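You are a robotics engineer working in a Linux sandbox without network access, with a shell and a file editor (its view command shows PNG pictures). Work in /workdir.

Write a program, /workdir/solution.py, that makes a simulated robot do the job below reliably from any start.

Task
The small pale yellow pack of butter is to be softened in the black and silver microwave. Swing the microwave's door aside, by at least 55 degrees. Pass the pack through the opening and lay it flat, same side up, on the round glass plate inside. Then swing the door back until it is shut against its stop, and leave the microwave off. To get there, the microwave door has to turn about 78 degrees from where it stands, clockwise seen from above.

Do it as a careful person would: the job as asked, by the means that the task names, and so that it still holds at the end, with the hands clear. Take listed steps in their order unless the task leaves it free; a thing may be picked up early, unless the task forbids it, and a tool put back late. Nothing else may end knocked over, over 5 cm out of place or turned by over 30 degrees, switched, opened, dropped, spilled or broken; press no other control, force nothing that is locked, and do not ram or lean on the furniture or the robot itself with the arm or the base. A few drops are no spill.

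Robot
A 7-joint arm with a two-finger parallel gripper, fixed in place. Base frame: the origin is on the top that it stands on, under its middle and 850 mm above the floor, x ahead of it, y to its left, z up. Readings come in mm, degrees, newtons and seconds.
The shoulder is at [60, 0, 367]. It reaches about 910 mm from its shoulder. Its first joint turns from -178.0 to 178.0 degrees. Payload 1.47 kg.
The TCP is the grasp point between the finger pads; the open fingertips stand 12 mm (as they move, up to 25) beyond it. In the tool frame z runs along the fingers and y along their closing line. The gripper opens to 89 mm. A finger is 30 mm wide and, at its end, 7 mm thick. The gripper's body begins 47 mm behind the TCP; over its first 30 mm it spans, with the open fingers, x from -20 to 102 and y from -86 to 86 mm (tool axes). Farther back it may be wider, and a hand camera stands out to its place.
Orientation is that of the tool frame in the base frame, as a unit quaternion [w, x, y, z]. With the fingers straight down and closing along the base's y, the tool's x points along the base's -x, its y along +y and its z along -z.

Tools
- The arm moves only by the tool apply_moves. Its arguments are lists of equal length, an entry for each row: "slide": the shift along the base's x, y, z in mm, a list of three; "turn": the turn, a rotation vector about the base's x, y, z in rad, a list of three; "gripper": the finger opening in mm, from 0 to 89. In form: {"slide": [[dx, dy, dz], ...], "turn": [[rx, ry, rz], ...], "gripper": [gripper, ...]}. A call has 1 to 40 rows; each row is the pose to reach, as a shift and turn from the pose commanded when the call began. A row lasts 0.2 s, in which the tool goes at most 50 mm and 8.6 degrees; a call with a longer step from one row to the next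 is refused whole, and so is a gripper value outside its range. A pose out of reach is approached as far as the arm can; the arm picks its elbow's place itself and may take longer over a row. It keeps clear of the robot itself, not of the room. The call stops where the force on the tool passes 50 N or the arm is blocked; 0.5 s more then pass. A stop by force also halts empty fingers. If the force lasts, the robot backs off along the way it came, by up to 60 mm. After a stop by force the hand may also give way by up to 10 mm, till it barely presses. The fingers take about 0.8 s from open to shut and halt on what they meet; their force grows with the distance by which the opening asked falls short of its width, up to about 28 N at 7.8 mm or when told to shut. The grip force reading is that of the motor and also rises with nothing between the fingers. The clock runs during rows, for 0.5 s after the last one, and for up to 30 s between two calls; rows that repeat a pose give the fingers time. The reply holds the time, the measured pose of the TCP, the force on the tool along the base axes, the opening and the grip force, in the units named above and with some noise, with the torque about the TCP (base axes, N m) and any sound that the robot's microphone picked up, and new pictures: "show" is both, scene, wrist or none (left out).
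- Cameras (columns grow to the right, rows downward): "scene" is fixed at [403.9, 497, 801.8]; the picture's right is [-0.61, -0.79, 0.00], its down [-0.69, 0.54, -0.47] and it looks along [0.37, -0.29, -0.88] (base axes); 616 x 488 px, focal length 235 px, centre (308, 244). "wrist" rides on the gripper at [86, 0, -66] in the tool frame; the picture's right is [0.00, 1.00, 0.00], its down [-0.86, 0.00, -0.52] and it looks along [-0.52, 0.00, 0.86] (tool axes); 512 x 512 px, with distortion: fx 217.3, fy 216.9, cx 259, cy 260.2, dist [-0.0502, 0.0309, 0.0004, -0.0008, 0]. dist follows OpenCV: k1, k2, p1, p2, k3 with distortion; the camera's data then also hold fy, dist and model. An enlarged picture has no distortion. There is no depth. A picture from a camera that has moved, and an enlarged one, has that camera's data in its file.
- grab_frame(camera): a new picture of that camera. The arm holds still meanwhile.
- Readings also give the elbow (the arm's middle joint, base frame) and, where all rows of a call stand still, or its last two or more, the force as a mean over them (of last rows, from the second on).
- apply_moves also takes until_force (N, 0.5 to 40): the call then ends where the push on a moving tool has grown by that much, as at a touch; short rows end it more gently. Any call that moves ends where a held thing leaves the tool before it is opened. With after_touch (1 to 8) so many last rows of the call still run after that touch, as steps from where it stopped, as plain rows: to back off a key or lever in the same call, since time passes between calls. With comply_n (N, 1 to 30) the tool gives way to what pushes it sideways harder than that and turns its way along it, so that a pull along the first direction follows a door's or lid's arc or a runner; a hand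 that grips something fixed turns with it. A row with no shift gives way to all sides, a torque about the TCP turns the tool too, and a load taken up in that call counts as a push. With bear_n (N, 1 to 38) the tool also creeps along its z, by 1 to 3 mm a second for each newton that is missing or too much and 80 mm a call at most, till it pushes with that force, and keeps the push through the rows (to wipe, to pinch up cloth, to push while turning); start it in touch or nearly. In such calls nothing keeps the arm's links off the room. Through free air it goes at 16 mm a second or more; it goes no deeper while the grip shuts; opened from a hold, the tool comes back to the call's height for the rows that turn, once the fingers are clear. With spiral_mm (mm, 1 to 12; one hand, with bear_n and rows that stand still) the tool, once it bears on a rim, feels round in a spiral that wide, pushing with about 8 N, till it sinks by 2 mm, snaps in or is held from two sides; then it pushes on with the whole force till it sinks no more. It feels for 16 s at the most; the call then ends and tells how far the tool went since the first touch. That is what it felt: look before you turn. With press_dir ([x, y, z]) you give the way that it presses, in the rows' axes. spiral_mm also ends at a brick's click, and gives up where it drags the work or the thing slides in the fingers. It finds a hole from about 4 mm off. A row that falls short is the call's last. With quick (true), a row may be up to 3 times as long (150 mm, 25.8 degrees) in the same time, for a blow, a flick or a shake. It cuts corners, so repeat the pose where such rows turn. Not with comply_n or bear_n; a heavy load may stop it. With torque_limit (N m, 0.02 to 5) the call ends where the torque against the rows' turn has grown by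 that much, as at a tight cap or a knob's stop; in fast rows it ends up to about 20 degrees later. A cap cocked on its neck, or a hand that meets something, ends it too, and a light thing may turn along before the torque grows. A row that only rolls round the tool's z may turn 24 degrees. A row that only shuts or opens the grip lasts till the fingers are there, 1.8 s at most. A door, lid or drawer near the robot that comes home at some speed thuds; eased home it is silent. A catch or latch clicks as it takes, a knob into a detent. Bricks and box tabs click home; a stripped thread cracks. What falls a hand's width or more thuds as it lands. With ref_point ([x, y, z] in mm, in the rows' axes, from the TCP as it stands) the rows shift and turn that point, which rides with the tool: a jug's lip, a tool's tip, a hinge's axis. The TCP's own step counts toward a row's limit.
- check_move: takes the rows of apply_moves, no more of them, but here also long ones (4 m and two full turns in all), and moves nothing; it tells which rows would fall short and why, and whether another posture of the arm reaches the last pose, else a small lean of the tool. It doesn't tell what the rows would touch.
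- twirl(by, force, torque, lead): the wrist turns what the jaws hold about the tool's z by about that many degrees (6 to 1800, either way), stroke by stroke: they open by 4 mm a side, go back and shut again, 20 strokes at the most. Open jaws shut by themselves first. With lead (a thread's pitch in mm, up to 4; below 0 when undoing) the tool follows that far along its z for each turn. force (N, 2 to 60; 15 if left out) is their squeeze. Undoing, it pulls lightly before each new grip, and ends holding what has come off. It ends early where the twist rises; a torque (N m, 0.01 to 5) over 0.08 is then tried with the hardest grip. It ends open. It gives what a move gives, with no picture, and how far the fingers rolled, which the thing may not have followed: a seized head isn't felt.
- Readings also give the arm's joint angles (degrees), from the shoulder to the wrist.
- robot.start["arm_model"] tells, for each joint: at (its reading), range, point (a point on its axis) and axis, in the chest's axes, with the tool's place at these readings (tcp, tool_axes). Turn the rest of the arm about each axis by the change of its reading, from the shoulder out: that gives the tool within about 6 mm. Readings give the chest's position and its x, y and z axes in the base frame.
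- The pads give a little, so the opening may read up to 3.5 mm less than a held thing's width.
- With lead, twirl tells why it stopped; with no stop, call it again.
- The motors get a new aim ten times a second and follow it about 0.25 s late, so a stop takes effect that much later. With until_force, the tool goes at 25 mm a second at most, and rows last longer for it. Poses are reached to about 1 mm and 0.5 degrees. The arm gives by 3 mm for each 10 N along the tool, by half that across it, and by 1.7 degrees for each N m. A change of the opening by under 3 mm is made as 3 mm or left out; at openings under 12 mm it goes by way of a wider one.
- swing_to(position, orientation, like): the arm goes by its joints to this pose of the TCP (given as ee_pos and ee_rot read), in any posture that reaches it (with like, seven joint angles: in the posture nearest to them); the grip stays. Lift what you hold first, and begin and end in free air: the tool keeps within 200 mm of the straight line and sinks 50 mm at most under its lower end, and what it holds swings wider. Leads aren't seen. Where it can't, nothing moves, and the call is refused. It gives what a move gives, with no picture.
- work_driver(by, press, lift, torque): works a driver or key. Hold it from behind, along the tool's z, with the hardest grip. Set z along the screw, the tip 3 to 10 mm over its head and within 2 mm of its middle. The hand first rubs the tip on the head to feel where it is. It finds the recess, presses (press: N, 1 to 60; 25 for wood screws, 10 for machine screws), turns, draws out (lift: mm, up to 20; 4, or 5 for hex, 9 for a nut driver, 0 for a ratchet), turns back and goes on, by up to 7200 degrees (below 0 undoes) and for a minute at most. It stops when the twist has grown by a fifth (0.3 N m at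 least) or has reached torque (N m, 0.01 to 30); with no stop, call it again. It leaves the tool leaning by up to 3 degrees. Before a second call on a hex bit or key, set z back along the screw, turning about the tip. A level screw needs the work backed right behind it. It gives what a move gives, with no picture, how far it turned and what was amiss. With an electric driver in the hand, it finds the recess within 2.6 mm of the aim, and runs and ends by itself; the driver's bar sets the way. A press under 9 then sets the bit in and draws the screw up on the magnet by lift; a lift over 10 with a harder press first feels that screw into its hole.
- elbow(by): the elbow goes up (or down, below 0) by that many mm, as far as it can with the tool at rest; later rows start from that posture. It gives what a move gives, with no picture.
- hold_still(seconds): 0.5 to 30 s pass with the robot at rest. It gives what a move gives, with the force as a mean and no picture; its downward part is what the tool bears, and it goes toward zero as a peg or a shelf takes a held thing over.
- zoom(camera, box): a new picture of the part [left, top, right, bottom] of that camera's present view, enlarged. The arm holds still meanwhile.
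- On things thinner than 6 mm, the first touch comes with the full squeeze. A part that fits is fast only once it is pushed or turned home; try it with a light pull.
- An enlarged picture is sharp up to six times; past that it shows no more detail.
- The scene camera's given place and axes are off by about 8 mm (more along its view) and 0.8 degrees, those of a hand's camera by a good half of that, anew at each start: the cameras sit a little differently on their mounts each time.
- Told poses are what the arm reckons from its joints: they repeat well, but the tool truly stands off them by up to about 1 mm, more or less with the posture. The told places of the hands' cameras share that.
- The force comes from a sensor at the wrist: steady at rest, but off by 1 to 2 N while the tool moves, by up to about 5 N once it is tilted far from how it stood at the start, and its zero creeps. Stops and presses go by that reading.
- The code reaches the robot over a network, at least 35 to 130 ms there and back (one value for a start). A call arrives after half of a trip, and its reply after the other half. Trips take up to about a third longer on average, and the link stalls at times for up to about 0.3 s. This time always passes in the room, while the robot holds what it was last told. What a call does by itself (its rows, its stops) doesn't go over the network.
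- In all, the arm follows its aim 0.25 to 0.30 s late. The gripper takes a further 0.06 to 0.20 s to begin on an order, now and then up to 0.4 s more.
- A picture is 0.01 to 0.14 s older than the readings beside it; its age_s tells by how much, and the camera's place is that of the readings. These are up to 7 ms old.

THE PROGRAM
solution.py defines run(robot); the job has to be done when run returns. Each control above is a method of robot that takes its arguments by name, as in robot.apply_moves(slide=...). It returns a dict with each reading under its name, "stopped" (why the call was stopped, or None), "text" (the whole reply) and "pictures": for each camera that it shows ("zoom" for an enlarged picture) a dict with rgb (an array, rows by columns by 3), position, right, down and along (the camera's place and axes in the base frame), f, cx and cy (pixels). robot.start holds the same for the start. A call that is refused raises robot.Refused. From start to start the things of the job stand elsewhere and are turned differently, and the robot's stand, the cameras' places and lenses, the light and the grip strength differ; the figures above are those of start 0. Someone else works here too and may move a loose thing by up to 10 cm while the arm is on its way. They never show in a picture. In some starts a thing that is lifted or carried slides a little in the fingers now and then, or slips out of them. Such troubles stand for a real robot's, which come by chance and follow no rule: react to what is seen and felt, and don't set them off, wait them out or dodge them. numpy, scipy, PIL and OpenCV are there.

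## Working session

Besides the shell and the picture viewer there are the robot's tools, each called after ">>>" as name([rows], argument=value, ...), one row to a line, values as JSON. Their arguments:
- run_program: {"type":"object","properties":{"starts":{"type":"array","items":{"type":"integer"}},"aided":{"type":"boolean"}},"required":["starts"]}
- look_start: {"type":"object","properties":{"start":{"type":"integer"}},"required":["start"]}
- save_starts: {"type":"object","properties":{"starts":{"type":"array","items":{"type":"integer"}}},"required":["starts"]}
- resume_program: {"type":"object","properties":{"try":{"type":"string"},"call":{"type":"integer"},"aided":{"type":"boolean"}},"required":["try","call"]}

Start 0 reads:
clock: 0.0
ee_pos: [292.0, 319.0, 287.6]
ee_rot: [0.001, 0.001, 1.0, 0.001]
wrist_force: [0.0, 0.0, 0.0]
torque: [0.0, 0.0, 0.0]
grip_width: 88.9
finger_force: 0.1
joint angles: [47.4, -11.8, 6.3, 136.3, 1.6, 55.3, -127.3]
elbow: [49.9, -3.1, 665.0]
chest position: [0.2, -0.1, 367.2]
chest axes: [[1.0, 0.0004, 0.0], [-0.0004, 1.0, 0.0], [0.0, 0.0, 1.0]]
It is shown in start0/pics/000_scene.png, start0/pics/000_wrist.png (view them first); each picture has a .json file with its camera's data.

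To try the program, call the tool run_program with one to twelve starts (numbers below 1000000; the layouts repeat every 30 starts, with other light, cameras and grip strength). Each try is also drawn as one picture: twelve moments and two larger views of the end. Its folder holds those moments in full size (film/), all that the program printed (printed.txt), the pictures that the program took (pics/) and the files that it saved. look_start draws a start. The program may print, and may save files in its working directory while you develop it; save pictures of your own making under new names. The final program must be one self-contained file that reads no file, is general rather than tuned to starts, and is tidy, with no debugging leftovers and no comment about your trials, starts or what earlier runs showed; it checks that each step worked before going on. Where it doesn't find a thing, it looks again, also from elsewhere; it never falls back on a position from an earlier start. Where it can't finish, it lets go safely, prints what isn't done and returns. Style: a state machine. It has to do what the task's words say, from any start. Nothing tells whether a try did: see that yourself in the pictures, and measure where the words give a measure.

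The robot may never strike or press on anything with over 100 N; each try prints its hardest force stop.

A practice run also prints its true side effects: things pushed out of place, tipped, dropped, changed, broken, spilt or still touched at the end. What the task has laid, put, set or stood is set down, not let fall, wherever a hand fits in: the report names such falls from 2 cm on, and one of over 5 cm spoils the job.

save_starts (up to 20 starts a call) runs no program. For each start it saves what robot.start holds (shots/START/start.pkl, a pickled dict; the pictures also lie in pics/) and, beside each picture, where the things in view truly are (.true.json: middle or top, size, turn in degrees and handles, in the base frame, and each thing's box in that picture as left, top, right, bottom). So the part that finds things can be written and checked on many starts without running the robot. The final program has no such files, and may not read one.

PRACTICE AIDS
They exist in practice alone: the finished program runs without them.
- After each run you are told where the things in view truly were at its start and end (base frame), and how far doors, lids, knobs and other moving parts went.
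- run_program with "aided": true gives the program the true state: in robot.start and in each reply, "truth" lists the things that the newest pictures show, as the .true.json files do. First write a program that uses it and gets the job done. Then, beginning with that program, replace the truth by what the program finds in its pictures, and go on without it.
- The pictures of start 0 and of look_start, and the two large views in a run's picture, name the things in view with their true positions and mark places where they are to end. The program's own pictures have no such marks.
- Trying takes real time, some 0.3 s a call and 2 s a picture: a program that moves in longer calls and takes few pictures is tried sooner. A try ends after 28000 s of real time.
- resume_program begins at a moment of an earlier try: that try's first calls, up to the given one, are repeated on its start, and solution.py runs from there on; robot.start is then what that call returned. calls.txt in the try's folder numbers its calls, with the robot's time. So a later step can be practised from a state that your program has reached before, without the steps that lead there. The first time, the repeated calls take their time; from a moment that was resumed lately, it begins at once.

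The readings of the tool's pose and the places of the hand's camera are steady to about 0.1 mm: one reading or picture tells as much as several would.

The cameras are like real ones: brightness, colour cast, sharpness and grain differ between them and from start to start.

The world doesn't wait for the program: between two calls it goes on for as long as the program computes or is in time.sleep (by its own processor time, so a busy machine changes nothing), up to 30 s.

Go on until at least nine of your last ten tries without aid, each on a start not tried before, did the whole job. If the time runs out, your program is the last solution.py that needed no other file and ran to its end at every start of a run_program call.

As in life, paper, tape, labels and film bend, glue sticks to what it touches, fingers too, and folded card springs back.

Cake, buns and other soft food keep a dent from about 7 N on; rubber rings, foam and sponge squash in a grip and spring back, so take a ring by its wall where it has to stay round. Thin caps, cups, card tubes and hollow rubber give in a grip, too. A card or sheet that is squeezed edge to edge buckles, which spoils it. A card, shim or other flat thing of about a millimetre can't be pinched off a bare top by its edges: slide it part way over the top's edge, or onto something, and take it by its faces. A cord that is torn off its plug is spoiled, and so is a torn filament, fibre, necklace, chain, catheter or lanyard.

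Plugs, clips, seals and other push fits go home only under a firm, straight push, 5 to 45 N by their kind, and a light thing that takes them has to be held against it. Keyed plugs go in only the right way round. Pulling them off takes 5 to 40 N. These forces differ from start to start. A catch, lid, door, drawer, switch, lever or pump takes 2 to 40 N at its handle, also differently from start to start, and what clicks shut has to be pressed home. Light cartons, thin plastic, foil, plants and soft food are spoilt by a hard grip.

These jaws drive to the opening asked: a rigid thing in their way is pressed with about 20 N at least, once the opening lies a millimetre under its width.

```bash
cd /workdir; ls -laR . | head -50; cat start0/pics/*.json; nproc; python3 -V
```

```text
.:
total 16
drwxr-xr-x  4 agent agent 4096 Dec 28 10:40 .
drwxr-xr-x 22 root  root  4096 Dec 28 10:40 ..
drwxr-xr-x  2 agent agent 4096 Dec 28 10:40 pics
drwxr-xr-x  3 agent agent 4096 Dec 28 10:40 start0

./pics:
total 8
drwxr-xr-x 2 agent agent 4096 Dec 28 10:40 .
drwxr-xr-x 4 agent agent 4096 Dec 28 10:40 ..

./start0:
total 12
drwxr-xr-x 3 agent agent 4096 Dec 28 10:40 .
drwxr-xr-x 4 agent agent 4096 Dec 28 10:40 ..
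drwxr-xr-x 2 agent agent 4096 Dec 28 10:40 pics

./start0/pics:
total 820
drwxr-xr-x 2 agent agent   4096 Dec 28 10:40 .
drwxr-xr-x 3 agent agent   4096 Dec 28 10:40 ..
-rw-r--r-- 1 agent agent    195 Jan  1  1970 000_scene.json
-rw-r--r-- 1 agent agent 466021 Jan  1  1970 000_scene.png
-rw-r--r-- 1 agent agent    265 Jan  1  1970 000_wrist.json
-rw-r--r-- 1 agent agent 353678 Jan  1  1970 000_wrist.png
{"position": [403.9, 497.0, 801.8], "right": [-0.6144, -0.789, 0.0], "down": [-0.6948, 0.5411, -0.4739], "along": [0.3739, -0.2912, -0.8806], "f": 234.9, "cx": 308.0, "cy": 244.0, "age_s": 0.103}{"position": [206.5, 319.6, 353.9], "right": [0.0012, 1.0, 0.0019], "down": [0.856, -0.002, 0.517], "along": [0.517, 0.0011, -0.856], "f": 217.3, "cx": 259.0, "cy": 260.2, "fy": 216.9, "dist": [-0.0502, 0.0309, 0.0004, -0.0008, 0], "model": "radial", "age_s": 0.09}2
Python 3.13.15
```

View /workdir/start0/pics/000_scene.png

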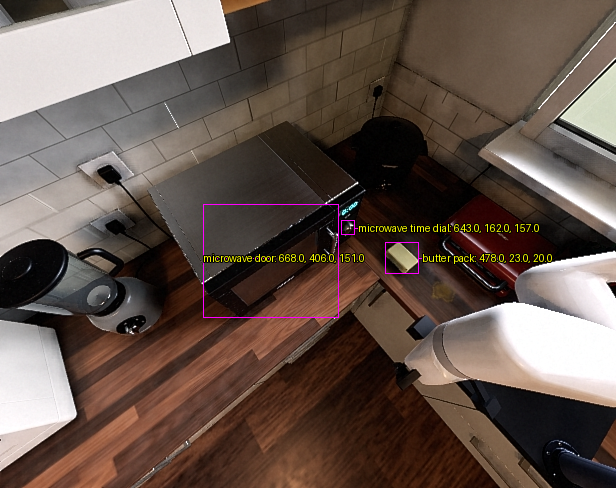

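View /workdir/start0/pics/000_wrist.png

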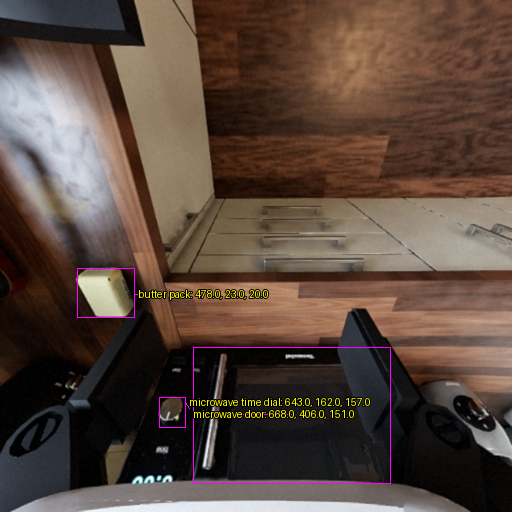

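>>> save_starts(starts=[0,1,2,3,4,5,6,7,8,9,10,11,12,13,14,15,16,17,18,19])

```text
shots/0: start.pkl, pics/000_scene.true.json, pics/000_wrist.true.json
shots/1: start.pkl, pics/000_scene.true.json, pics/000_wrist.true.json
shots/2: start.pkl, pics/000_scene.true.json, pics/000_wrist.true.json
shots/3: start.pkl, pics/000_scene.true.json, pics/000_wrist.true.json
shots/4: start.pkl, pics/000_scene.true.json, pics/000_wrist.true.json
shots/5: start.pkl, pics/000_scene.true.json, pics/000_wrist.true.json
shots/6: start.pkl, pics/000_scene.true.json, pics/000_wrist.true.json
shots/7: start.pkl, pics/000_scene.true.json, pics/000_wrist.true.json
shots/8: start.pkl, pics/000_scene.true.json, pics/000_wrist.true.json
shots/9: start.pkl, pics/000_scene.true.json, pics/000_wrist.true.json
shots/10: start.pkl, pics/000_scene.true.json, pics/000_wrist.true.json
shots/11: start.pkl, pics/000_scene.true.json, pics/000_wrist.true.json
shots/12: start.pkl, pics/000_scene.true.json, pics/000_wrist.true.json
shots/13: start.pkl, pics/000_scene.true.json, pics/000_wrist.true.json
shots/14: start.pkl, pics/000_scene.true.json, pics/000_wrist.true.json
shots/15: start.pkl, pics/000_scene.true.json, pics/000_wrist.true.json
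shots/16: start.pkl, pics/000_scene.true.json, pics/000_wrist.true.json
shots/17: start.pkl, pics/000_scene.true.json, pics/000_wrist.true.json
shots/18: start.pkl, pics/000_scene.true.json, pics/000_wrist.true.json
shots/19: start.pkl, pics/000_scene.true.json, pics/000_wrist.true.json
```

```bash
cd /workdir; ls -R shots/0; cat shots/0/pics/*.true.json; python3 -c "
import pickle
s=pickle.load(open('shots/0/start.pkl','rb'))
for k,v in s.items():
    if k=='pictures':
        for c,p in v.items(): print(c,{a:(b if a!='rgb' else b.shape) for a,b in p.items()})
    else: print(k,repr(v))
"
```

```text
shots/0:
pics
start.pkl

shots/0/pics:
000_scene.json
000_scene.png
000_scene.true.json
000_wrist.json
000_wrist.png
000_wrist.true.json
{"time_s": 0.0, "things": [{"name": "microwave door", "centre": [668.0, 406.0, 151.0], "handles": [[616.0, 246.0, 151.0]], "moves": "turns", "axis": [0.0, 0.0, -1.0], "pivot": [654.0, 593.0, 145.0], "now": 0.0, "shut_open": [0.0, 100.0], "box": [203, 204, 338, 317]}, {"name": "butter pack", "centre": [478.0, 23.0, 20.0], "size": [100.0, 65.0, 40.0], "yaw": 0.0, "tilt": 0, "foot_top_z": [0.0, 40.0], "box": [385, 242, 418, 273]}, {"name": "microwave time dial", "centre": [643.0, 162.0, 157.0], "handles": [[640.0, 162.0, 157.0]], "moves": "turns", "axis": [1.0, 0.0, 0.0], "pivot": [654.0, 162.0, 157.0], "now": -0.0, "shut_open": [0.0, 330.0], "box": [341, 220, 354, 234]}]}{"time_s": 0.0, "things": [{"name": "microwave door", "centre": [668.0, 406.0, 151.0], "handles": [[616.0, 246.0, 151.0]], "moves": "turns", "axis": [0.0, 0.0, -1.0], "pivot": [654.0, 593.0, 145.0], "now": 0.0, "shut_open": [0.0, 100.0], "box": [193, 347, 390, 483]}, {"name": "butter pack", "centre": [478.0, 23.0, 20.0], "size": [100.0, 65.0, 40.0], "yaw": 0.0, "tilt": 0,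 "foot_top_z": [0.0, 40.0], "box": [77, 268, 134, 317]}, {"name": "microwave time dial", "centre": [643.0, 162.0, 157.0], "handles": [[640.0, 162.0, 157.0]], "moves": "turns", "axis": [1.0, 0.0, 0.0], "pivot": [654.0, 162.0, 157.0], "now": -0.0, "shut_open": [0.0, 330.0], "box": [159, 397, 185, 427]}]}stopped None
text 'clock: 0.0\nee_pos: [292.0, 319.0, 287.6]\nee_rot: [0.001, 0.001, 1.0, 0.001]\nwrist_force: [0.0, 0.0, 0.0]\ntorque: [0.0, 0.0, 0.0]\ngrip_width: 88.9\nfinger_force: 0.1\njoint angles: [47.4, -11.8, 6.3, 136.3, 1.6, 55.3, -127.3]\nelbow: [49.9, -3.1, 665.0]\nchest position: [0.2, -0.1, 367.2]\nchest axes: [[1.0, 0.0004, 0.0], [-0.0004, 1.0, 0.0], [0.0, 0.0, 1.0]]'
clock 0.0
ee_pos [292.0, 319.0, 287.6]
ee_rot [0.001, 0.001, 1.0, 0.001]
wrist_force [0.0, 0.0, 0.0]
torque [0.0, 0.0, 0.0]
grip_width 88.9
finger_force 0.1
joint angles [47.4, -11.8, 6.3, 136.3, 1.6, 55.3, -127.3]
elbow [49.9, -3.1, 665.0]
chest position [0.2, -0.1, 367.2]
chest axes [[1.0, 0.0004, 0.0], [-0.0004, 1.0, 0.0], [0.0, 0.0, 1.0]]
scene {'position': array([403.9, 497. , 801.8]), 'right': array([-0.6144, -0.789 ,  0.    ]), 'down': array([-0.6948,  0.5411, -0.4739]), 'along': array([ 0.3739, -0.2912, -0.8806]), 'f': 234.9, 'cx': 308.0, 'cy': 244.0, 'age_s': 0.103, 'rgb': (488, 616, 3)}
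wrist {'position': array([206.5, 319.6, 353.9]), 'right': array([0.0012, 1.    , 0.0019]), 'down': array([ 0.856, -0.002,  0.517]), 'along': array([ 0.517 ,  0.0011, -0.856 ]), 'f': 217.3, 'cx': 259.0, 'cy': 260.2, 'fy': 216.9, 'dist': array([-0.0502,  0.0309,  0.0004, -0.0008,  0.    ]), 'model': 'radial', 'age_s': 0.09, 'rgb': (512, 512, 3)}
arm_model {'at': [47.41, -11.84, 6.28, 136.29, 1.6, 55.35, -127.26], 'range': [[-175.0, 175.0], [-116.0, 118.0], [-175.0, 175.0], [-3.0, 181.0], [-175.0, 175.0], [-95.0, 178.0], [-175.0, 175.0]], 'point': [[60.0, 0.0, 0.0], [60.0, 0.0, 0.0], [19.3, -44.3, 286.8], [49.6, -2.8, 297.5], [245.7, 257.8, 167.3], [245.7, 257.8, 167.3], [291.9, 318.5, 70.5]], 'axis': [[0.0, 0.0, 1.0], [-0.7362, 0.6767, 0.0], [-0.1389, -0.1511, 0.9787], [-0.8043, 0.5938, -0.0225], [0.4997, 0.6553, -0.5665], [-0.795, 0.6066, 0.0006], [0.0011, 0.0024, -1.0]], 'slides': [False, False, False, False, False, False, False], 'tcp': [292.1, 318.9, -79.3], 'tool_axes': [[-1.0, 0.0015, -0.0011], [0.0015, 1.0, 0.0024], [0.0011, 0.0024, -1.0]]}
```

>>> save_starts(starts=[20,21,22,23,24,25,26,27,28,29])

```text
shots/20: start.pkl, pics/000_scene.true.json, pics/000_wrist.true.json
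shots/21: start.pkl, pics/000_scene.true.json, pics/000_wrist.true.json
shots/22: start.pkl, pics/000_scene.true.json, pics/000_wrist.true.json
shots/23: start.pkl, pics/000_scene.true.json, pics/000_wrist.true.json
shots/24: start.pkl, pics/000_scene.true.json, pics/000_wrist.true.json
shots/25: start.pkl, pics/000_scene.true.json, pics/000_wrist.true.json
shots/26: start.pkl, pics/000_scene.true.json, pics/000_wrist.true.json
shots/27: start.pkl, pics/000_scene.true.json, pics/000_wrist.true.json
shots/28: start.pkl, pics/000_scene.true.json, pics/000_wrist.true.json
shots/29: start.pkl, pics/000_scene.true.json, pics/000_wrist.true.json
```

```bash
cd /workdir; cat > /tmp/tab.py <<'E'
import pickle,json,numpy as np,sys
for i in range(30):
    try: s=pickle.load(open(f'shots/{i}/start.pkl','rb'))
    except Exception as e: continue
    th={}
    for c in ('scene','wrist'):
        for t in json.load(open(f'shots/{i}/pics/000_{c}.true.json'))['things']: th.setdefault(t['name'],t)
    d=th.get('microwave door');b=th.get('butter pack');k=th.get('microwave time dial')
    print(i,'ee',s['ee_pos'],'cam',s['pictures']['scene']['position'],s['pictures']['scene']['f'])
    print('    door',d and (d['centre'],d['handles'],d['pivot'],d['axis'],d['now'],d['shut_open']))
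    print('    butter',b and (b['centre'],b['size'],b['yaw']),'dial',k and (k['centre'],k['axis']), [n for n in th if n not in('microwave door','butter pack','microwave time dial')])
E
python3 /tmp/tab.py
```

```text
0 ee [292.0, 319.0, 287.6] cam [403.9 497.  801.8] 234.9
    door ([668.0, 406.0, 151.0], [[616.0, 246.0, 151.0]], [654.0, 593.0, 145.0], [0.0, 0.0, -1.0], 0.0, [0.0, 100.0])
    butter ([478.0, 23.0, 20.0], [100.0, 65.0, 40.0], 0.0) dial ([643.0, 162.0, 157.0], [1.0, 0.0, 0.0]) []
1 ee [514.1, 29.6, 305.8] cam [223.2 643.4 643.6] 266.8
    door ([668.0, 406.0, 151.0], [[616.0, 246.0, 151.0]], [654.0, 593.0, 145.0], [0.0, 0.0, -1.0], 0.0, [0.0, 100.0])
    butter ([436.0, 70.0, 20.0], [100.0, 65.0, 40.0], -119.0) dial ([643.0, 162.0, 157.0], [1.0, 0.0, 0.0]) ['microwave start button', 'microwave stop button', 'rice cooker heat dial', 'sandwich press plate', 'rice cooker lid', 'sandwich press']
2 ee [456.9, 72.4, 292.9] cam [227.3 649.1 803.6] 230.3
    door ([668.0, 406.0, 151.0], [[616.0, 246.0, 151.0]], [654.0, 593.0, 145.0], [0.0, 0.0, -1.0], 0.0, [0.0, 100.0])
    butter ([453.0, 12.0, 20.0], [100.0, 65.0, 40.0], -165.0) dial ([643.0, 162.0, 157.0], [1.0, 0.0, 0.0]) ['microwave start button', 'microwave stop button', 'sandwich press plate', 'sandwich press switch', 'rice cooker heat dial', 'sandwich press']
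3 ee [358.6, 144.4, 382.2] cam [ 223.2 -643.3  643.8] 249.0
    door ([760.0, -185.0, 151.0], [[610.0, -262.0, 151.0]], [882.0, -43.0, 145.0], [0.0, 0.0, -1.0], 0.0, [0.0, 100.0])
    butter ([298.0, -459.0, 20.0], [100.0, 65.0, 40.0], 48.0) dial None []
4 ee [393.6, -166.0, 351.1] cam [  55.2 -499.   642. ] 243.6
    door ([406.0, -668.0, 151.0], [[246.0, -616.0, 151.0]], [593.0, -654.0, 145.0], [0.0, 0.0, -1.0], 0.0, [0.0, 100.0])
    butter ([57.0, -286.0, 20.0], [100.0, 65.0, 40.0], 33.0) dial None []
5 ee [463.2, 266.0, 315.3] cam [ 52.7 645.5 802. ] 285.0
    door ([668.0, 406.0, 151.0], [[616.0, 246.0, 151.0]], [654.0, 593.0, 145.0], [0.0, 0.0, -1.0], 0.0, [0.0, 100.0])
    butter ([495.0, 50.0, 20.0], [100.0, 65.0, 40.0], -143.0) dial ([643.0, 162.0, 157.0], [1.0, 0.0, 0.0]) ['microwave plate', 'microwave stop button', 'microwave start button']
6 ee [448.5, -115.7, 285.4] cam [225.5 645.  643.6] 266.0
    door ([668.0, 406.0, 151.0], [[616.0, 246.0, 151.0]], [654.0, 593.0, 145.0], [0.0, 0.0, -1.0], 0.0, [0.0, 100.0])
    butter ([384.0, -46.0, 20.0], [100.0, 65.0, 40.0], 45.0) dial ([643.0, 162.0, 157.0], [1.0, 0.0, 0.0]) ['sandwich press plate', 'sandwich press', 'sandwich press switch', 'rice cooker heat dial', 'sandwich press plug', 'microwave start button', 'sandwich press cord', 'rice cooker lid', 'sage pot', 'microwave stop button']
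7 ee [432.0, -117.3, 325.2] cam [  52.7 -645.   802.2] 245.5
    door ([406.0, -668.0, 151.0], [[246.0, -616.0, 151.0]], [593.0, -654.0, 145.0], [0.0, 0.0, -1.0], 0.0, [0.0, 100.0])
    butter ([11.0, -342.0, 20.0], [100.0, 65.0, 40.0], 51.0) dial None []
8 ee [450.4, -109.9, 376.3] cam [ 400.2 -644.1  802.3] 235.5
    door ([795.0, -221.0, 151.0], [[645.0, -297.0, 151.0]], [917.0, -79.0, 145.0], [0.0, 0.0, -1.0], 0.0, [0.0, 100.0])
    butter ([344.0, -362.0, 20.0], [100.0, 65.0, 40.0], 37.0) dial ([604.0, -376.0, 157.0], [0.71, -0.71, 0.0]) []
9 ee [451.8, -101.6, 383.1] cam [ 55.9 646.5 803.1] 275.3
    door ([718.0, 406.0, 151.0], [[666.0, 246.0, 151.0]], [704.0, 593.0, 145.0], [0.0, 0.0, -1.0], 0.0, [0.0, 100.0])
    butter ([425.0, -9.0, 20.0], [100.0, 65.0, 40.0], 80.0) dial ([693.0, 162.0, 157.0], [1.0, 0.0, 0.0]) ['sandwich press plate', 'sandwich press', 'sandwich press switch', 'sandwich press plug']
10 ee [195.9, 319.8, 371.2] cam [397.5 495.2 642.1] 206.4
    door ([718.0, 406.0, 151.0], [[666.0, 246.0, 151.0]], [704.0, 593.0, 145.0], [0.0, 0.0, -1.0], 0.0, [0.0, 100.0])
    butter ([571.0, -5.0, 20.0], [100.0, 65.0, 40.0], 42.0) dial None []
11 ee [259.6, 446.5, 288.6] cam [400.8 645.1 641.8] 307.3
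    door ([668.0, 406.0, 151.0], [[616.0, 246.0, 151.0]], [654.0, 593.0, 145.0], [0.0, 0.0, -1.0], 0.0, [0.0, 100.0])
    butter ([395.0, 57.0, 20.0], [100.0, 65.0, 40.0], 150.0) dial None []
12 ee [461.5, 159.2, 329.3] cam [221.7 643.7 642.9] 243.3
    door ([668.0, 406.0, 151.0], [[616.0, 246.0, 151.0]], [654.0, 593.0, 145.0], [0.0, 0.0, -1.0], 0.0, [0.0, 100.0])
    butter ([378.0, 59.0, 20.0], [100.0, 65.0, 40.0], -22.0) dial ([643.0, 162.0, 157.0], [1.0, 0.0, 0.0]) ['microwave start button', 'microwave stop button']
13 ee [376.8, 378.1, 366.9] cam [226.  646.1 641.2] 307.3
    door ([668.0, 406.0, 151.0], [[616.0, 246.0, 151.0]], [654.0, 593.0, 145.0], [0.0, 0.0, -1.0], 0.0, [0.0, 100.0])
    butter ([417.0, 81.0, 20.0], [100.0, 65.0, 40.0], 75.0) dial ([643.0, 162.0, 157.0], [1.0, 0.0, 0.0]) []
14 ee [189.5, 316.9, 318.9] cam [400.2 645.5 801.6] 253.6
    door ([668.0, 406.0, 151.0], [[616.0, 246.0, 151.0]], [654.0, 593.0, 145.0], [0.0, 0.0, -1.0], 0.0, [0.0, 100.0])
    butter ([407.0, 17.0, 20.0], [100.0, 65.0, 40.0], 176.0) dial None []
15 ee [422.3, -189.5, 355.2] cam [219.6 641.9 644.5] 311.6
    door ([760.0, -185.0, 151.0], [[609.0, -262.0, 151.0]], [882.0, -43.0, 145.0], [0.0, 0.0, -1.0], 0.0, [0.0, 100.0])
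    butter ([340.0, -421.0, 20.0], [100.0, 65.0, 40.0], -58.0) dial ([569.0, -340.0, 157.0], [0.71, -0.71, 0.0]) ['microwave stop button', 'microwave start button']
16 ee [282.8, 426.2, 318.5] cam [400.8 644.8 641.9] 315.5
    door ([668.0, 406.0, 151.0], [[616.0, 246.0, 151.0]], [654.0, 593.0, 145.0], [0.0, 0.0, -1.0], 0.0, [0.0, 100.0])
    butter ([463.0, 80.0, 20.0], [100.0, 65.0, 40.0], -8.0) dial None ['microwave plate']
17 ee [372.1, 123.1, 337.7] cam [ 58.2 648.6 804.7] 244.1
    door ([668.0, 406.0, 151.0], [[616.0, 246.0, 151.0]], [654.0, 593.0, 145.0], [0.0, 0.0, -1.0], 0.0, [0.0, 100.0])
    butter ([400.0, 75.0, 20.0], [100.0, 65.0, 40.0], -69.0) dial ([643.0, 162.0, 157.0], [1.0, 0.0, 0.0]) ['microwave start button', 'microwave stop button', 'sandwich press switch', 'sandwich press plate']
18 ee [410.6, 164.8, 306.3] cam [ 56.4 650.6 802.7] 272.3
    door ([668.0, 406.0, 151.0], [[616.0, 246.0, 151.0]], [654.0, 593.0, 145.0], [0.0, 0.0, -1.0], 0.0, [0.0, 100.0])
    butter ([467.0, 66.0, 20.0], [100.0, 65.0, 40.0], 16.0) dial ([643.0, 162.0, 157.0], [1.0, 0.0, 0.0]) ['microwave stop button', 'microwave start button']
19 ee [452.5, -99.0, 327.8] cam [223.8 643.6 643.6] 269.5
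    door ([668.0, 406.0, 151.0], [[616.0, 246.0, 151.0]], [654.0, 593.0, 145.0], [0.0, 0.0, -1.0], 0.0, [0.0, 100.0])
    butter ([410.0, 36.0, 20.0], [100.0, 65.0, 40.0], 81.0) dial ([643.0, 162.0, 157.0], [1.0, 0.0, 0.0]) ['sandwich press plate', 'sandwich press', 'rice cooker heat dial', 'sandwich press plug', 'microwave start button', 'rice cooker lid', 'microwave stop button', 'sandwich press cord']
20 ee [433.0, 312.4, 330.2] cam [226.3 646.8 643.3] 246.2
    door ([668.0, 406.0, 151.0], [[616.0, 246.0, 151.0]], [654.0, 593.0, 145.0], [0.0, 0.0, -1.0], 0.0, [0.0, 100.0])
    butter ([487.0, 17.0, 20.0], [100.0, 65.0, 40.0], -143.0) dial ([643.0, 162.0, 157.0], [1.0, 0.0, 0.0]) ['microwave plate', 'microwave stop button', 'microwave start button']
21 ee [364.9, -253.0, 344.5] cam [ 56.8 644.9 645. ] 232.4
    door ([795.0, -221.0, 151.0], [[645.0, -297.0, 151.0]], [917.0, -79.0, 145.0], [0.0, 0.0, -1.0], 0.0, [0.0, 100.0])
    butter ([248.0, -342.0, 20.0], [100.0, 65.0, 40.0], 133.0) dial ([604.0, -376.0, 157.0], [0.71, -0.71, 0.0]) ['microwave start button', 'sandwich press plate', 'microwave stop button']
22 ee [464.8, 202.8, 293.8] cam [ 55.  649.3 801.9] 278.2
    door ([668.0, 406.0, 151.0], [[616.0, 246.0, 151.0]], [654.0, 593.0, 145.0], [0.0, 0.0, -1.0], 0.0, [0.0, 100.0])
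    butter ([406.0, 44.0, 20.0], [100.0, 65.0, 40.0], -174.0) dial ([643.0, 162.0, 157.0], [1.0, 0.0, 0.0]) ['microwave stop button', 'microwave start button']
23 ee [526.4, -22.3, 301.8] cam [225.7 645.1 643.8] 245.2
    door ([668.0, 406.0, 151.0], [[616.0, 246.0, 151.0]], [654.0, 593.0, 145.0], [0.0, 0.0, -1.0], 0.0, [0.0, 100.0])
    butter ([358.0, -16.0, 20.0], [100.0, 65.0, 40.0], -41.0) dial ([643.0, 162.0, 157.0], [1.0, 0.0, 0.0]) ['microwave start button', 'rice cooker heat dial', 'microwave stop button', 'sandwich press plate', 'rice cooker lid', 'sandwich press', 'sandwich press switch', 'rice cooker']
24 ee [207.6, -303.3, 302.7] cam [397.8 640.9 646.5] 281.4
    door ([760.0, -185.0, 151.0], [[609.0, -262.0, 151.0]], [882.0, -43.0, 145.0], [0.0, 0.0, -1.0], 0.0, [0.0, 100.0])
    butter ([292.0, -359.0, 20.0], [100.0, 65.0, 40.0], 20.0) dial ([569.0, -340.0, 157.0], [0.71, -0.71, 0.0]) ['sandwich press plate', 'sandwich press switch', 'sandwich press', 'sage pot', 'microwave start button']
25 ee [107.6, 356.5, 296.0] cam [399.7 644.6 642.1] 313.9
    door ([668.0, 406.0, 151.0], [[616.0, 246.0, 151.0]], [654.0, 593.0, 145.0], [0.0, 0.0, -1.0], 0.0, [0.0, 100.0])
    butter ([526.0, 76.0, 20.0], [100.0, 65.0, 40.0], -128.0) dial None []
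26 ee [385.5, -200.0, 294.8] cam [400.2 493.6 802.8] 256.7
    door ([795.0, -221.0, 151.0], [[645.0, -297.0, 151.0]], [917.0, -79.0, 145.0], [0.0, 0.0, -1.0], 0.0, [0.0, 100.0])
    butter ([356.0, -373.0, 20.0], [100.0, 65.0, 40.0], -1.0) dial ([604.0, -376.0, 157.0], [0.71, -0.71, 0.0]) ['microwave start button', 'microwave stop button', 'sandwich press plate']
27 ee [115.8, 350.5, 309.0] cam [399.2 497.1 800.9] 255.2
    door ([668.0, 406.0, 151.0], [[616.0, 246.0, 151.0]], [654.0, 593.0, 145.0], [0.0, 0.0, -1.0], 0.0, [0.0, 100.0])
    butter ([448.0, -13.0, 20.0], [100.0, 65.0, 40.0], 150.0) dial None []
28 ee [476.4, 241.4, 294.3] cam [ 52.8 640.2 648.7] 294.1
    door ([760.0, -185.0, 151.0], [[609.0, -262.0, 151.0]], [882.0, -43.0, 145.0], [0.0, 0.0, -1.0], 0.0, [0.0, 100.0])
    butter ([326.0, -357.0, 20.0], [100.0, 65.0, 40.0], -148.0) dial None []
29 ee [460.8, -45.2, 378.9] cam [224.7 644.3 643.6] 269.5
    door ([668.0, 406.0, 151.0], [[616.0, 246.0, 151.0]], [654.0, 593.0, 145.0], [0.0, 0.0, -1.0], 0.0, [0.0, 100.0])
    butter ([504.0, 82.0, 20.0], [100.0, 65.0, 40.0], 32.0) dial ([643.0, 162.0, 157.0], [1.0, 0.0, 0.0]) ['sandwich press plate', 'microwave start button', 'sandwich press', 'sandwich press switch', 'rice cooker heat dial', 'microwave stop button']
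```

```bash
cd /workdir; mkdir -p view; cat > /tmp/mont.py <<'E'
import pickle,numpy as np
from PIL import Image,ImageDraw
for cam in ('scene','wrist'):
  for k in range(5):
    ims=[]
    for i in range(k*6,k*6+6):
        s=pickle.load(open(f'shots/{i}/start.pkl','rb'))
        im=Image.fromarray(s['pictures'][cam]['rgb']); ImageDraw.Draw(im).text((5,5),str(i),fill=(255,255,0)); ims.append(im)
    w,h=ims[0].size
    M=Image.new('RGB',(w*3,h*2))
    for j,im in enumerate(ims): M.paste(im,((j%3)*w,(j//3)*h))
    M.save(f'view/{cam}{k}.png')
E
python3 /tmp/mont.py; cat shots/5/pics/000_wrist.true.json; echo; cat shots/6/pics/000_wrist.true.json; echo;  cat shots/23/pics/000_wrist.true.json
```

```text
{"time_s": 0.0, "things": [{"name": "microwave door", "centre": [668.0, 406.0, 151.0], "handles": [[616.0, 246.0, 151.0]], "moves": "turns", "axis": [0.0, 0.0, -1.0], "pivot": [654.0, 593.0, 145.0], "now": 0.0, "shut_open": [0.0, 100.0], "box": [219, 282, 535, 465]}, {"name": "butter pack", "centre": [495.0, 50.0, 20.0], "size": [100.0, 65.0, 40.0], "yaw": -143.0, "tilt": 0, "foot_top_z": [0.0, 40.0], "box": [97, 178, 172, 246]}, {"name": "microwave plate", "top": [848.0, 398.0, 52.0], "size": [218.0, 218.0], "yaw": -90.0}, {"name": "microwave time dial", "centre": [643.0, 162.0, 157.0], "handles": [[640.0, 162.0, 157.0]], "moves": "turns", "axis": [1.0, 0.0, 0.0], "pivot": [654.0, 162.0, 157.0], "now": -0.0, "shut_open": [0.0, 330.0], "box": [180, 321, 208, 351]}, {"name": "microwave stop button", "centre": [652.0, 184.0, 49.0], "handles": [[650.0, 184.0, 49.0]], "moves": "slides", "axis": [1.0, 0.0, 0.0], "now": -0.0, "shut_open": [0.0, 2.0], "box": [210, 291, 227, 298]}, {"name": "microwave start button", "centre": [652.0, 140.0, 49.0], "handles": [[650.0, 140.0, 49.0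]], "moves": "slides", "axis": [1.0, 0.0, 0.0], "now": -0.0, "shut_open": [0.0, 2.0], "box": [188, 291, 205, 298]}]}
{"time_s": 0.0, "things": [{"name": "microwave door", "centre": [668.0, 406.0, 151.0], "handles": [[616.0, 246.0, 151.0]], "moves": "turns", "axis": [0.0, 0.0, -1.0], "pivot": [654.0, 593.0, 145.0], "now": 0.0, "shut_open": [0.0, 100.0], "box": [425, 297, 526, 400]}, {"name": "butter pack", "centre": [384.0, -46.0, 20.0], "size": [100.0, 65.0, 40.0], "yaw": 45.0, "tilt": 0, "foot_top_z": [0.0, 40.0], "box": [269, 98, 353, 190]}, {"name": "sandwich press plate", "centre": [320.0, -233.0, 93.0], "handles": [[320.0, -72.0, 85.0]], "moves": "turns", "axis": [1.0, 0.0, 0.0], "pivot": [320.0, -373.0, 71.0], "now": -0.0, "shut_open": [0.0, 100.0], "box": [-38, -36, 324, 231]}, {"name": "sandwich press", "centre": [320.0, -256.0, 34.0], "size": [300.0, 263.0, 67.0], "yaw": -180.0, "tilt": 0, "foot_top_z": [0.0, 67.0], "box": [245, -1, 252, 206]}, {"name": "sandwich press switch", "centre": [210.0, -119.0, 28.0], "handles": [[210.0, -117.0, 21.0]], "moves": "turns", "axis": [-1.0, 0.0, 0.0], "pivot": [210.0, -120.0, 28.0], "now": -7.0, "shut_open": [-7.0, 7.0]}, {"name": "microwave time dial", "centre": [643.0, 162.0, 157.0], "handles": [[640.0, 162.0, 157.0]], "moves": "turns", "axis": [1.0, 0.0, 0.0], "pivot": [654.0, 162.0, 157.0], "now": -0.0, "shut_open": [0.0, 330.0], "box": [433, 343, 476, 378]}, {"name": "rice cooker heat dial", "centre": [737.0, -137.0, 52.0], "handles": [[738.0, -138.0, 52.0]], "moves": "turns", "axis": [-0.71, 0.71, 0.0], "pivot": [744.0, -144.0, 52.0], "now": 210.0, "shut_open": [210.0, 0.0], "box": [238, 332, 255, 351]}, {"name": "sandwich press plug", "centre": [520.0, -480.0, 170.0], "size": [36.0, 40.0, 43.0], "yaw": -180.0, "tilt":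 90, "foot_top_z": [150.0, 190.0]}, {"name": "microwave start button", "centre": [652.0, 140.0, 49.0], "handles": [[650.0, 140.0, 49.0]], "moves": "slides", "axis": [1.0, 0.0, 0.0], "now": -0.0, "shut_open": [0.0, 2.0], "box": [385, 306, 406, 314]}, {"name": "sandwich press cord", "centre": [458.0, -433.0, 32.0], "corners": [[320.0, -385.0, 30.0], [527.0, -469.0, 62.0], [527.0, -463.0, 19.0], [320.0, -385.0, 30.0]], "top_z": 140.0, "box": [-4, 227, 65, 267]}, {"name": "rice cooker lid", "centre": [829.0, -229.0, 215.0], "size": [240.0, 236.0, 63.0], "yaw": -135.0, "tilt": 0, "foot_top_z": [184.0, 247.0], "handles": [[829.0, -229.0, 239.0]], "box": [121, 406, 264, 494]}, {"name": "sage pot", "centre": [90.0, -260.0, 98.0], "size": [104.0, 104.0, 195.0], "yaw": -180.0, "tilt": 0, "foot_top_z": [0.0, 195.0]}, {"name": "microwave stop button", "centre": [652.0, 184.0, 49.0], "handles": [[650.0, 184.0, 49.0]], "moves": "slides", "axis": [1.0, 0.0, 0.0], "now": -0.0, "shut_open": [0.0, 2.0], "box": [408, 306, 429, 314]}]}
{"time_s": 0.0, "things": [{"name": "microwave door", "centre": [668.0, 406.0, 151.0], "handles": [[616.0, 246.0, 151.0]], "moves": "turns", "axis": [0.0, 0.0, -1.0], "pivot": [654.0, 593.0, 145.0], "now": 0.0, "shut_open": [0.0, 100.0], "box": [382, 257, 528, 419]}, {"name": "butter pack", "centre": [358.0, -16.0, 20.0], "size": [100.0, 65.0, 40.0], "yaw": -41.0, "tilt": 0, "foot_top_z": [0.0, 40.0], "box": [219, -2, 311, 119]}, {"name": "microwave time dial", "centre": [643.0, 162.0, 157.0], "handles": [[640.0, 162.0, 157.0]], "moves": "turns", "axis": [1.0, 0.0, 0.0], "pivot": [654.0, 162.0, 157.0], "now": -0.0, "shut_open": [0.0, 330.0], "box": [376, 297, 414, 330]}, {"name": "microwave start button", "centre": [652.0, 140.0, 49.0], "handles": [[650.0, 140.0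, 49.0]], "moves": "slides", "axis": [1.0, 0.0, 0.0], "now": -0.0, "shut_open": [0.0, 2.0], "box": [339, 271, 359, 277]}, {"name": "rice cooker heat dial", "centre": [737.0, -137.0, 52.0], "handles": [[738.0, -138.0, 52.0]], "moves": "turns", "axis": [-0.71, 0.71, 0.0], "pivot": [744.0, -144.0, 52.0], "now": 210.0, "shut_open": [210.0, 0.0], "box": [192, 301, 209, 321]}, {"name": "microwave stop button", "centre": [652.0, 184.0, 49.0], "handles": [[650.0, 184.0, 49.0]], "moves": "slides", "axis": [1.0, 0.0, 0.0], "now": -0.0, "shut_open": [0.0, 2.0], "box": [363, 271, 383, 277]}, {"name": "sandwich press plate", "centre": [320.0, -233.0, 93.0], "handles": [[320.0, -72.0, 85.0]], "moves": "turns", "axis": [1.0, 0.0, 0.0], "pivot": [320.0, -373.0, 71.0], "now": -0.0, "shut_open": [0.0, 100.0], "box": [-38, -36, 221, 171]}, {"name": "rice cooker lid", "centre": [829.0, -229.0, 215.0], "size": [240.0, 236.0, 63.0], "yaw": -135.0, "tilt": 0, "foot_top_z": [184.0, 247.0], "handles": [[829.0, -229.0, 239.0]], "box": [48, 366, 210, 448]}, {"name": "sandwich press", "centre": [320.0, -256.0, 34.0], "size": [300.0, 263.0, 67.0], "yaw": -180.0, "tilt": 0, "foot_top_z": [0.0, 67.0], "box": [137, -6, 186, 164]}, {"name": "sandwich press switch", "centre": [210.0, -119.0, 28.0], "handles": [[210.0, -117.0, 21.0]], "moves": "turns", "axis": [-1.0, 0.0, 0.0], "pivot": [210.0, -120.0, 28.0], "now": -7.0, "shut_open": [-7.0, 7.0]}, {"name": "rice cooker", "centre": [829.0, -229.0, 95.0], "size": [300.0, 236.0, 190.0], "yaw": -135.0, "tilt": 0, "foot_top_z": [0.0, 190.0], "handles": [[730.0, -328.0, 153.0], [928.0, -130.0, 153.0]], "box": [47, 283, 224, 421]}]}
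```

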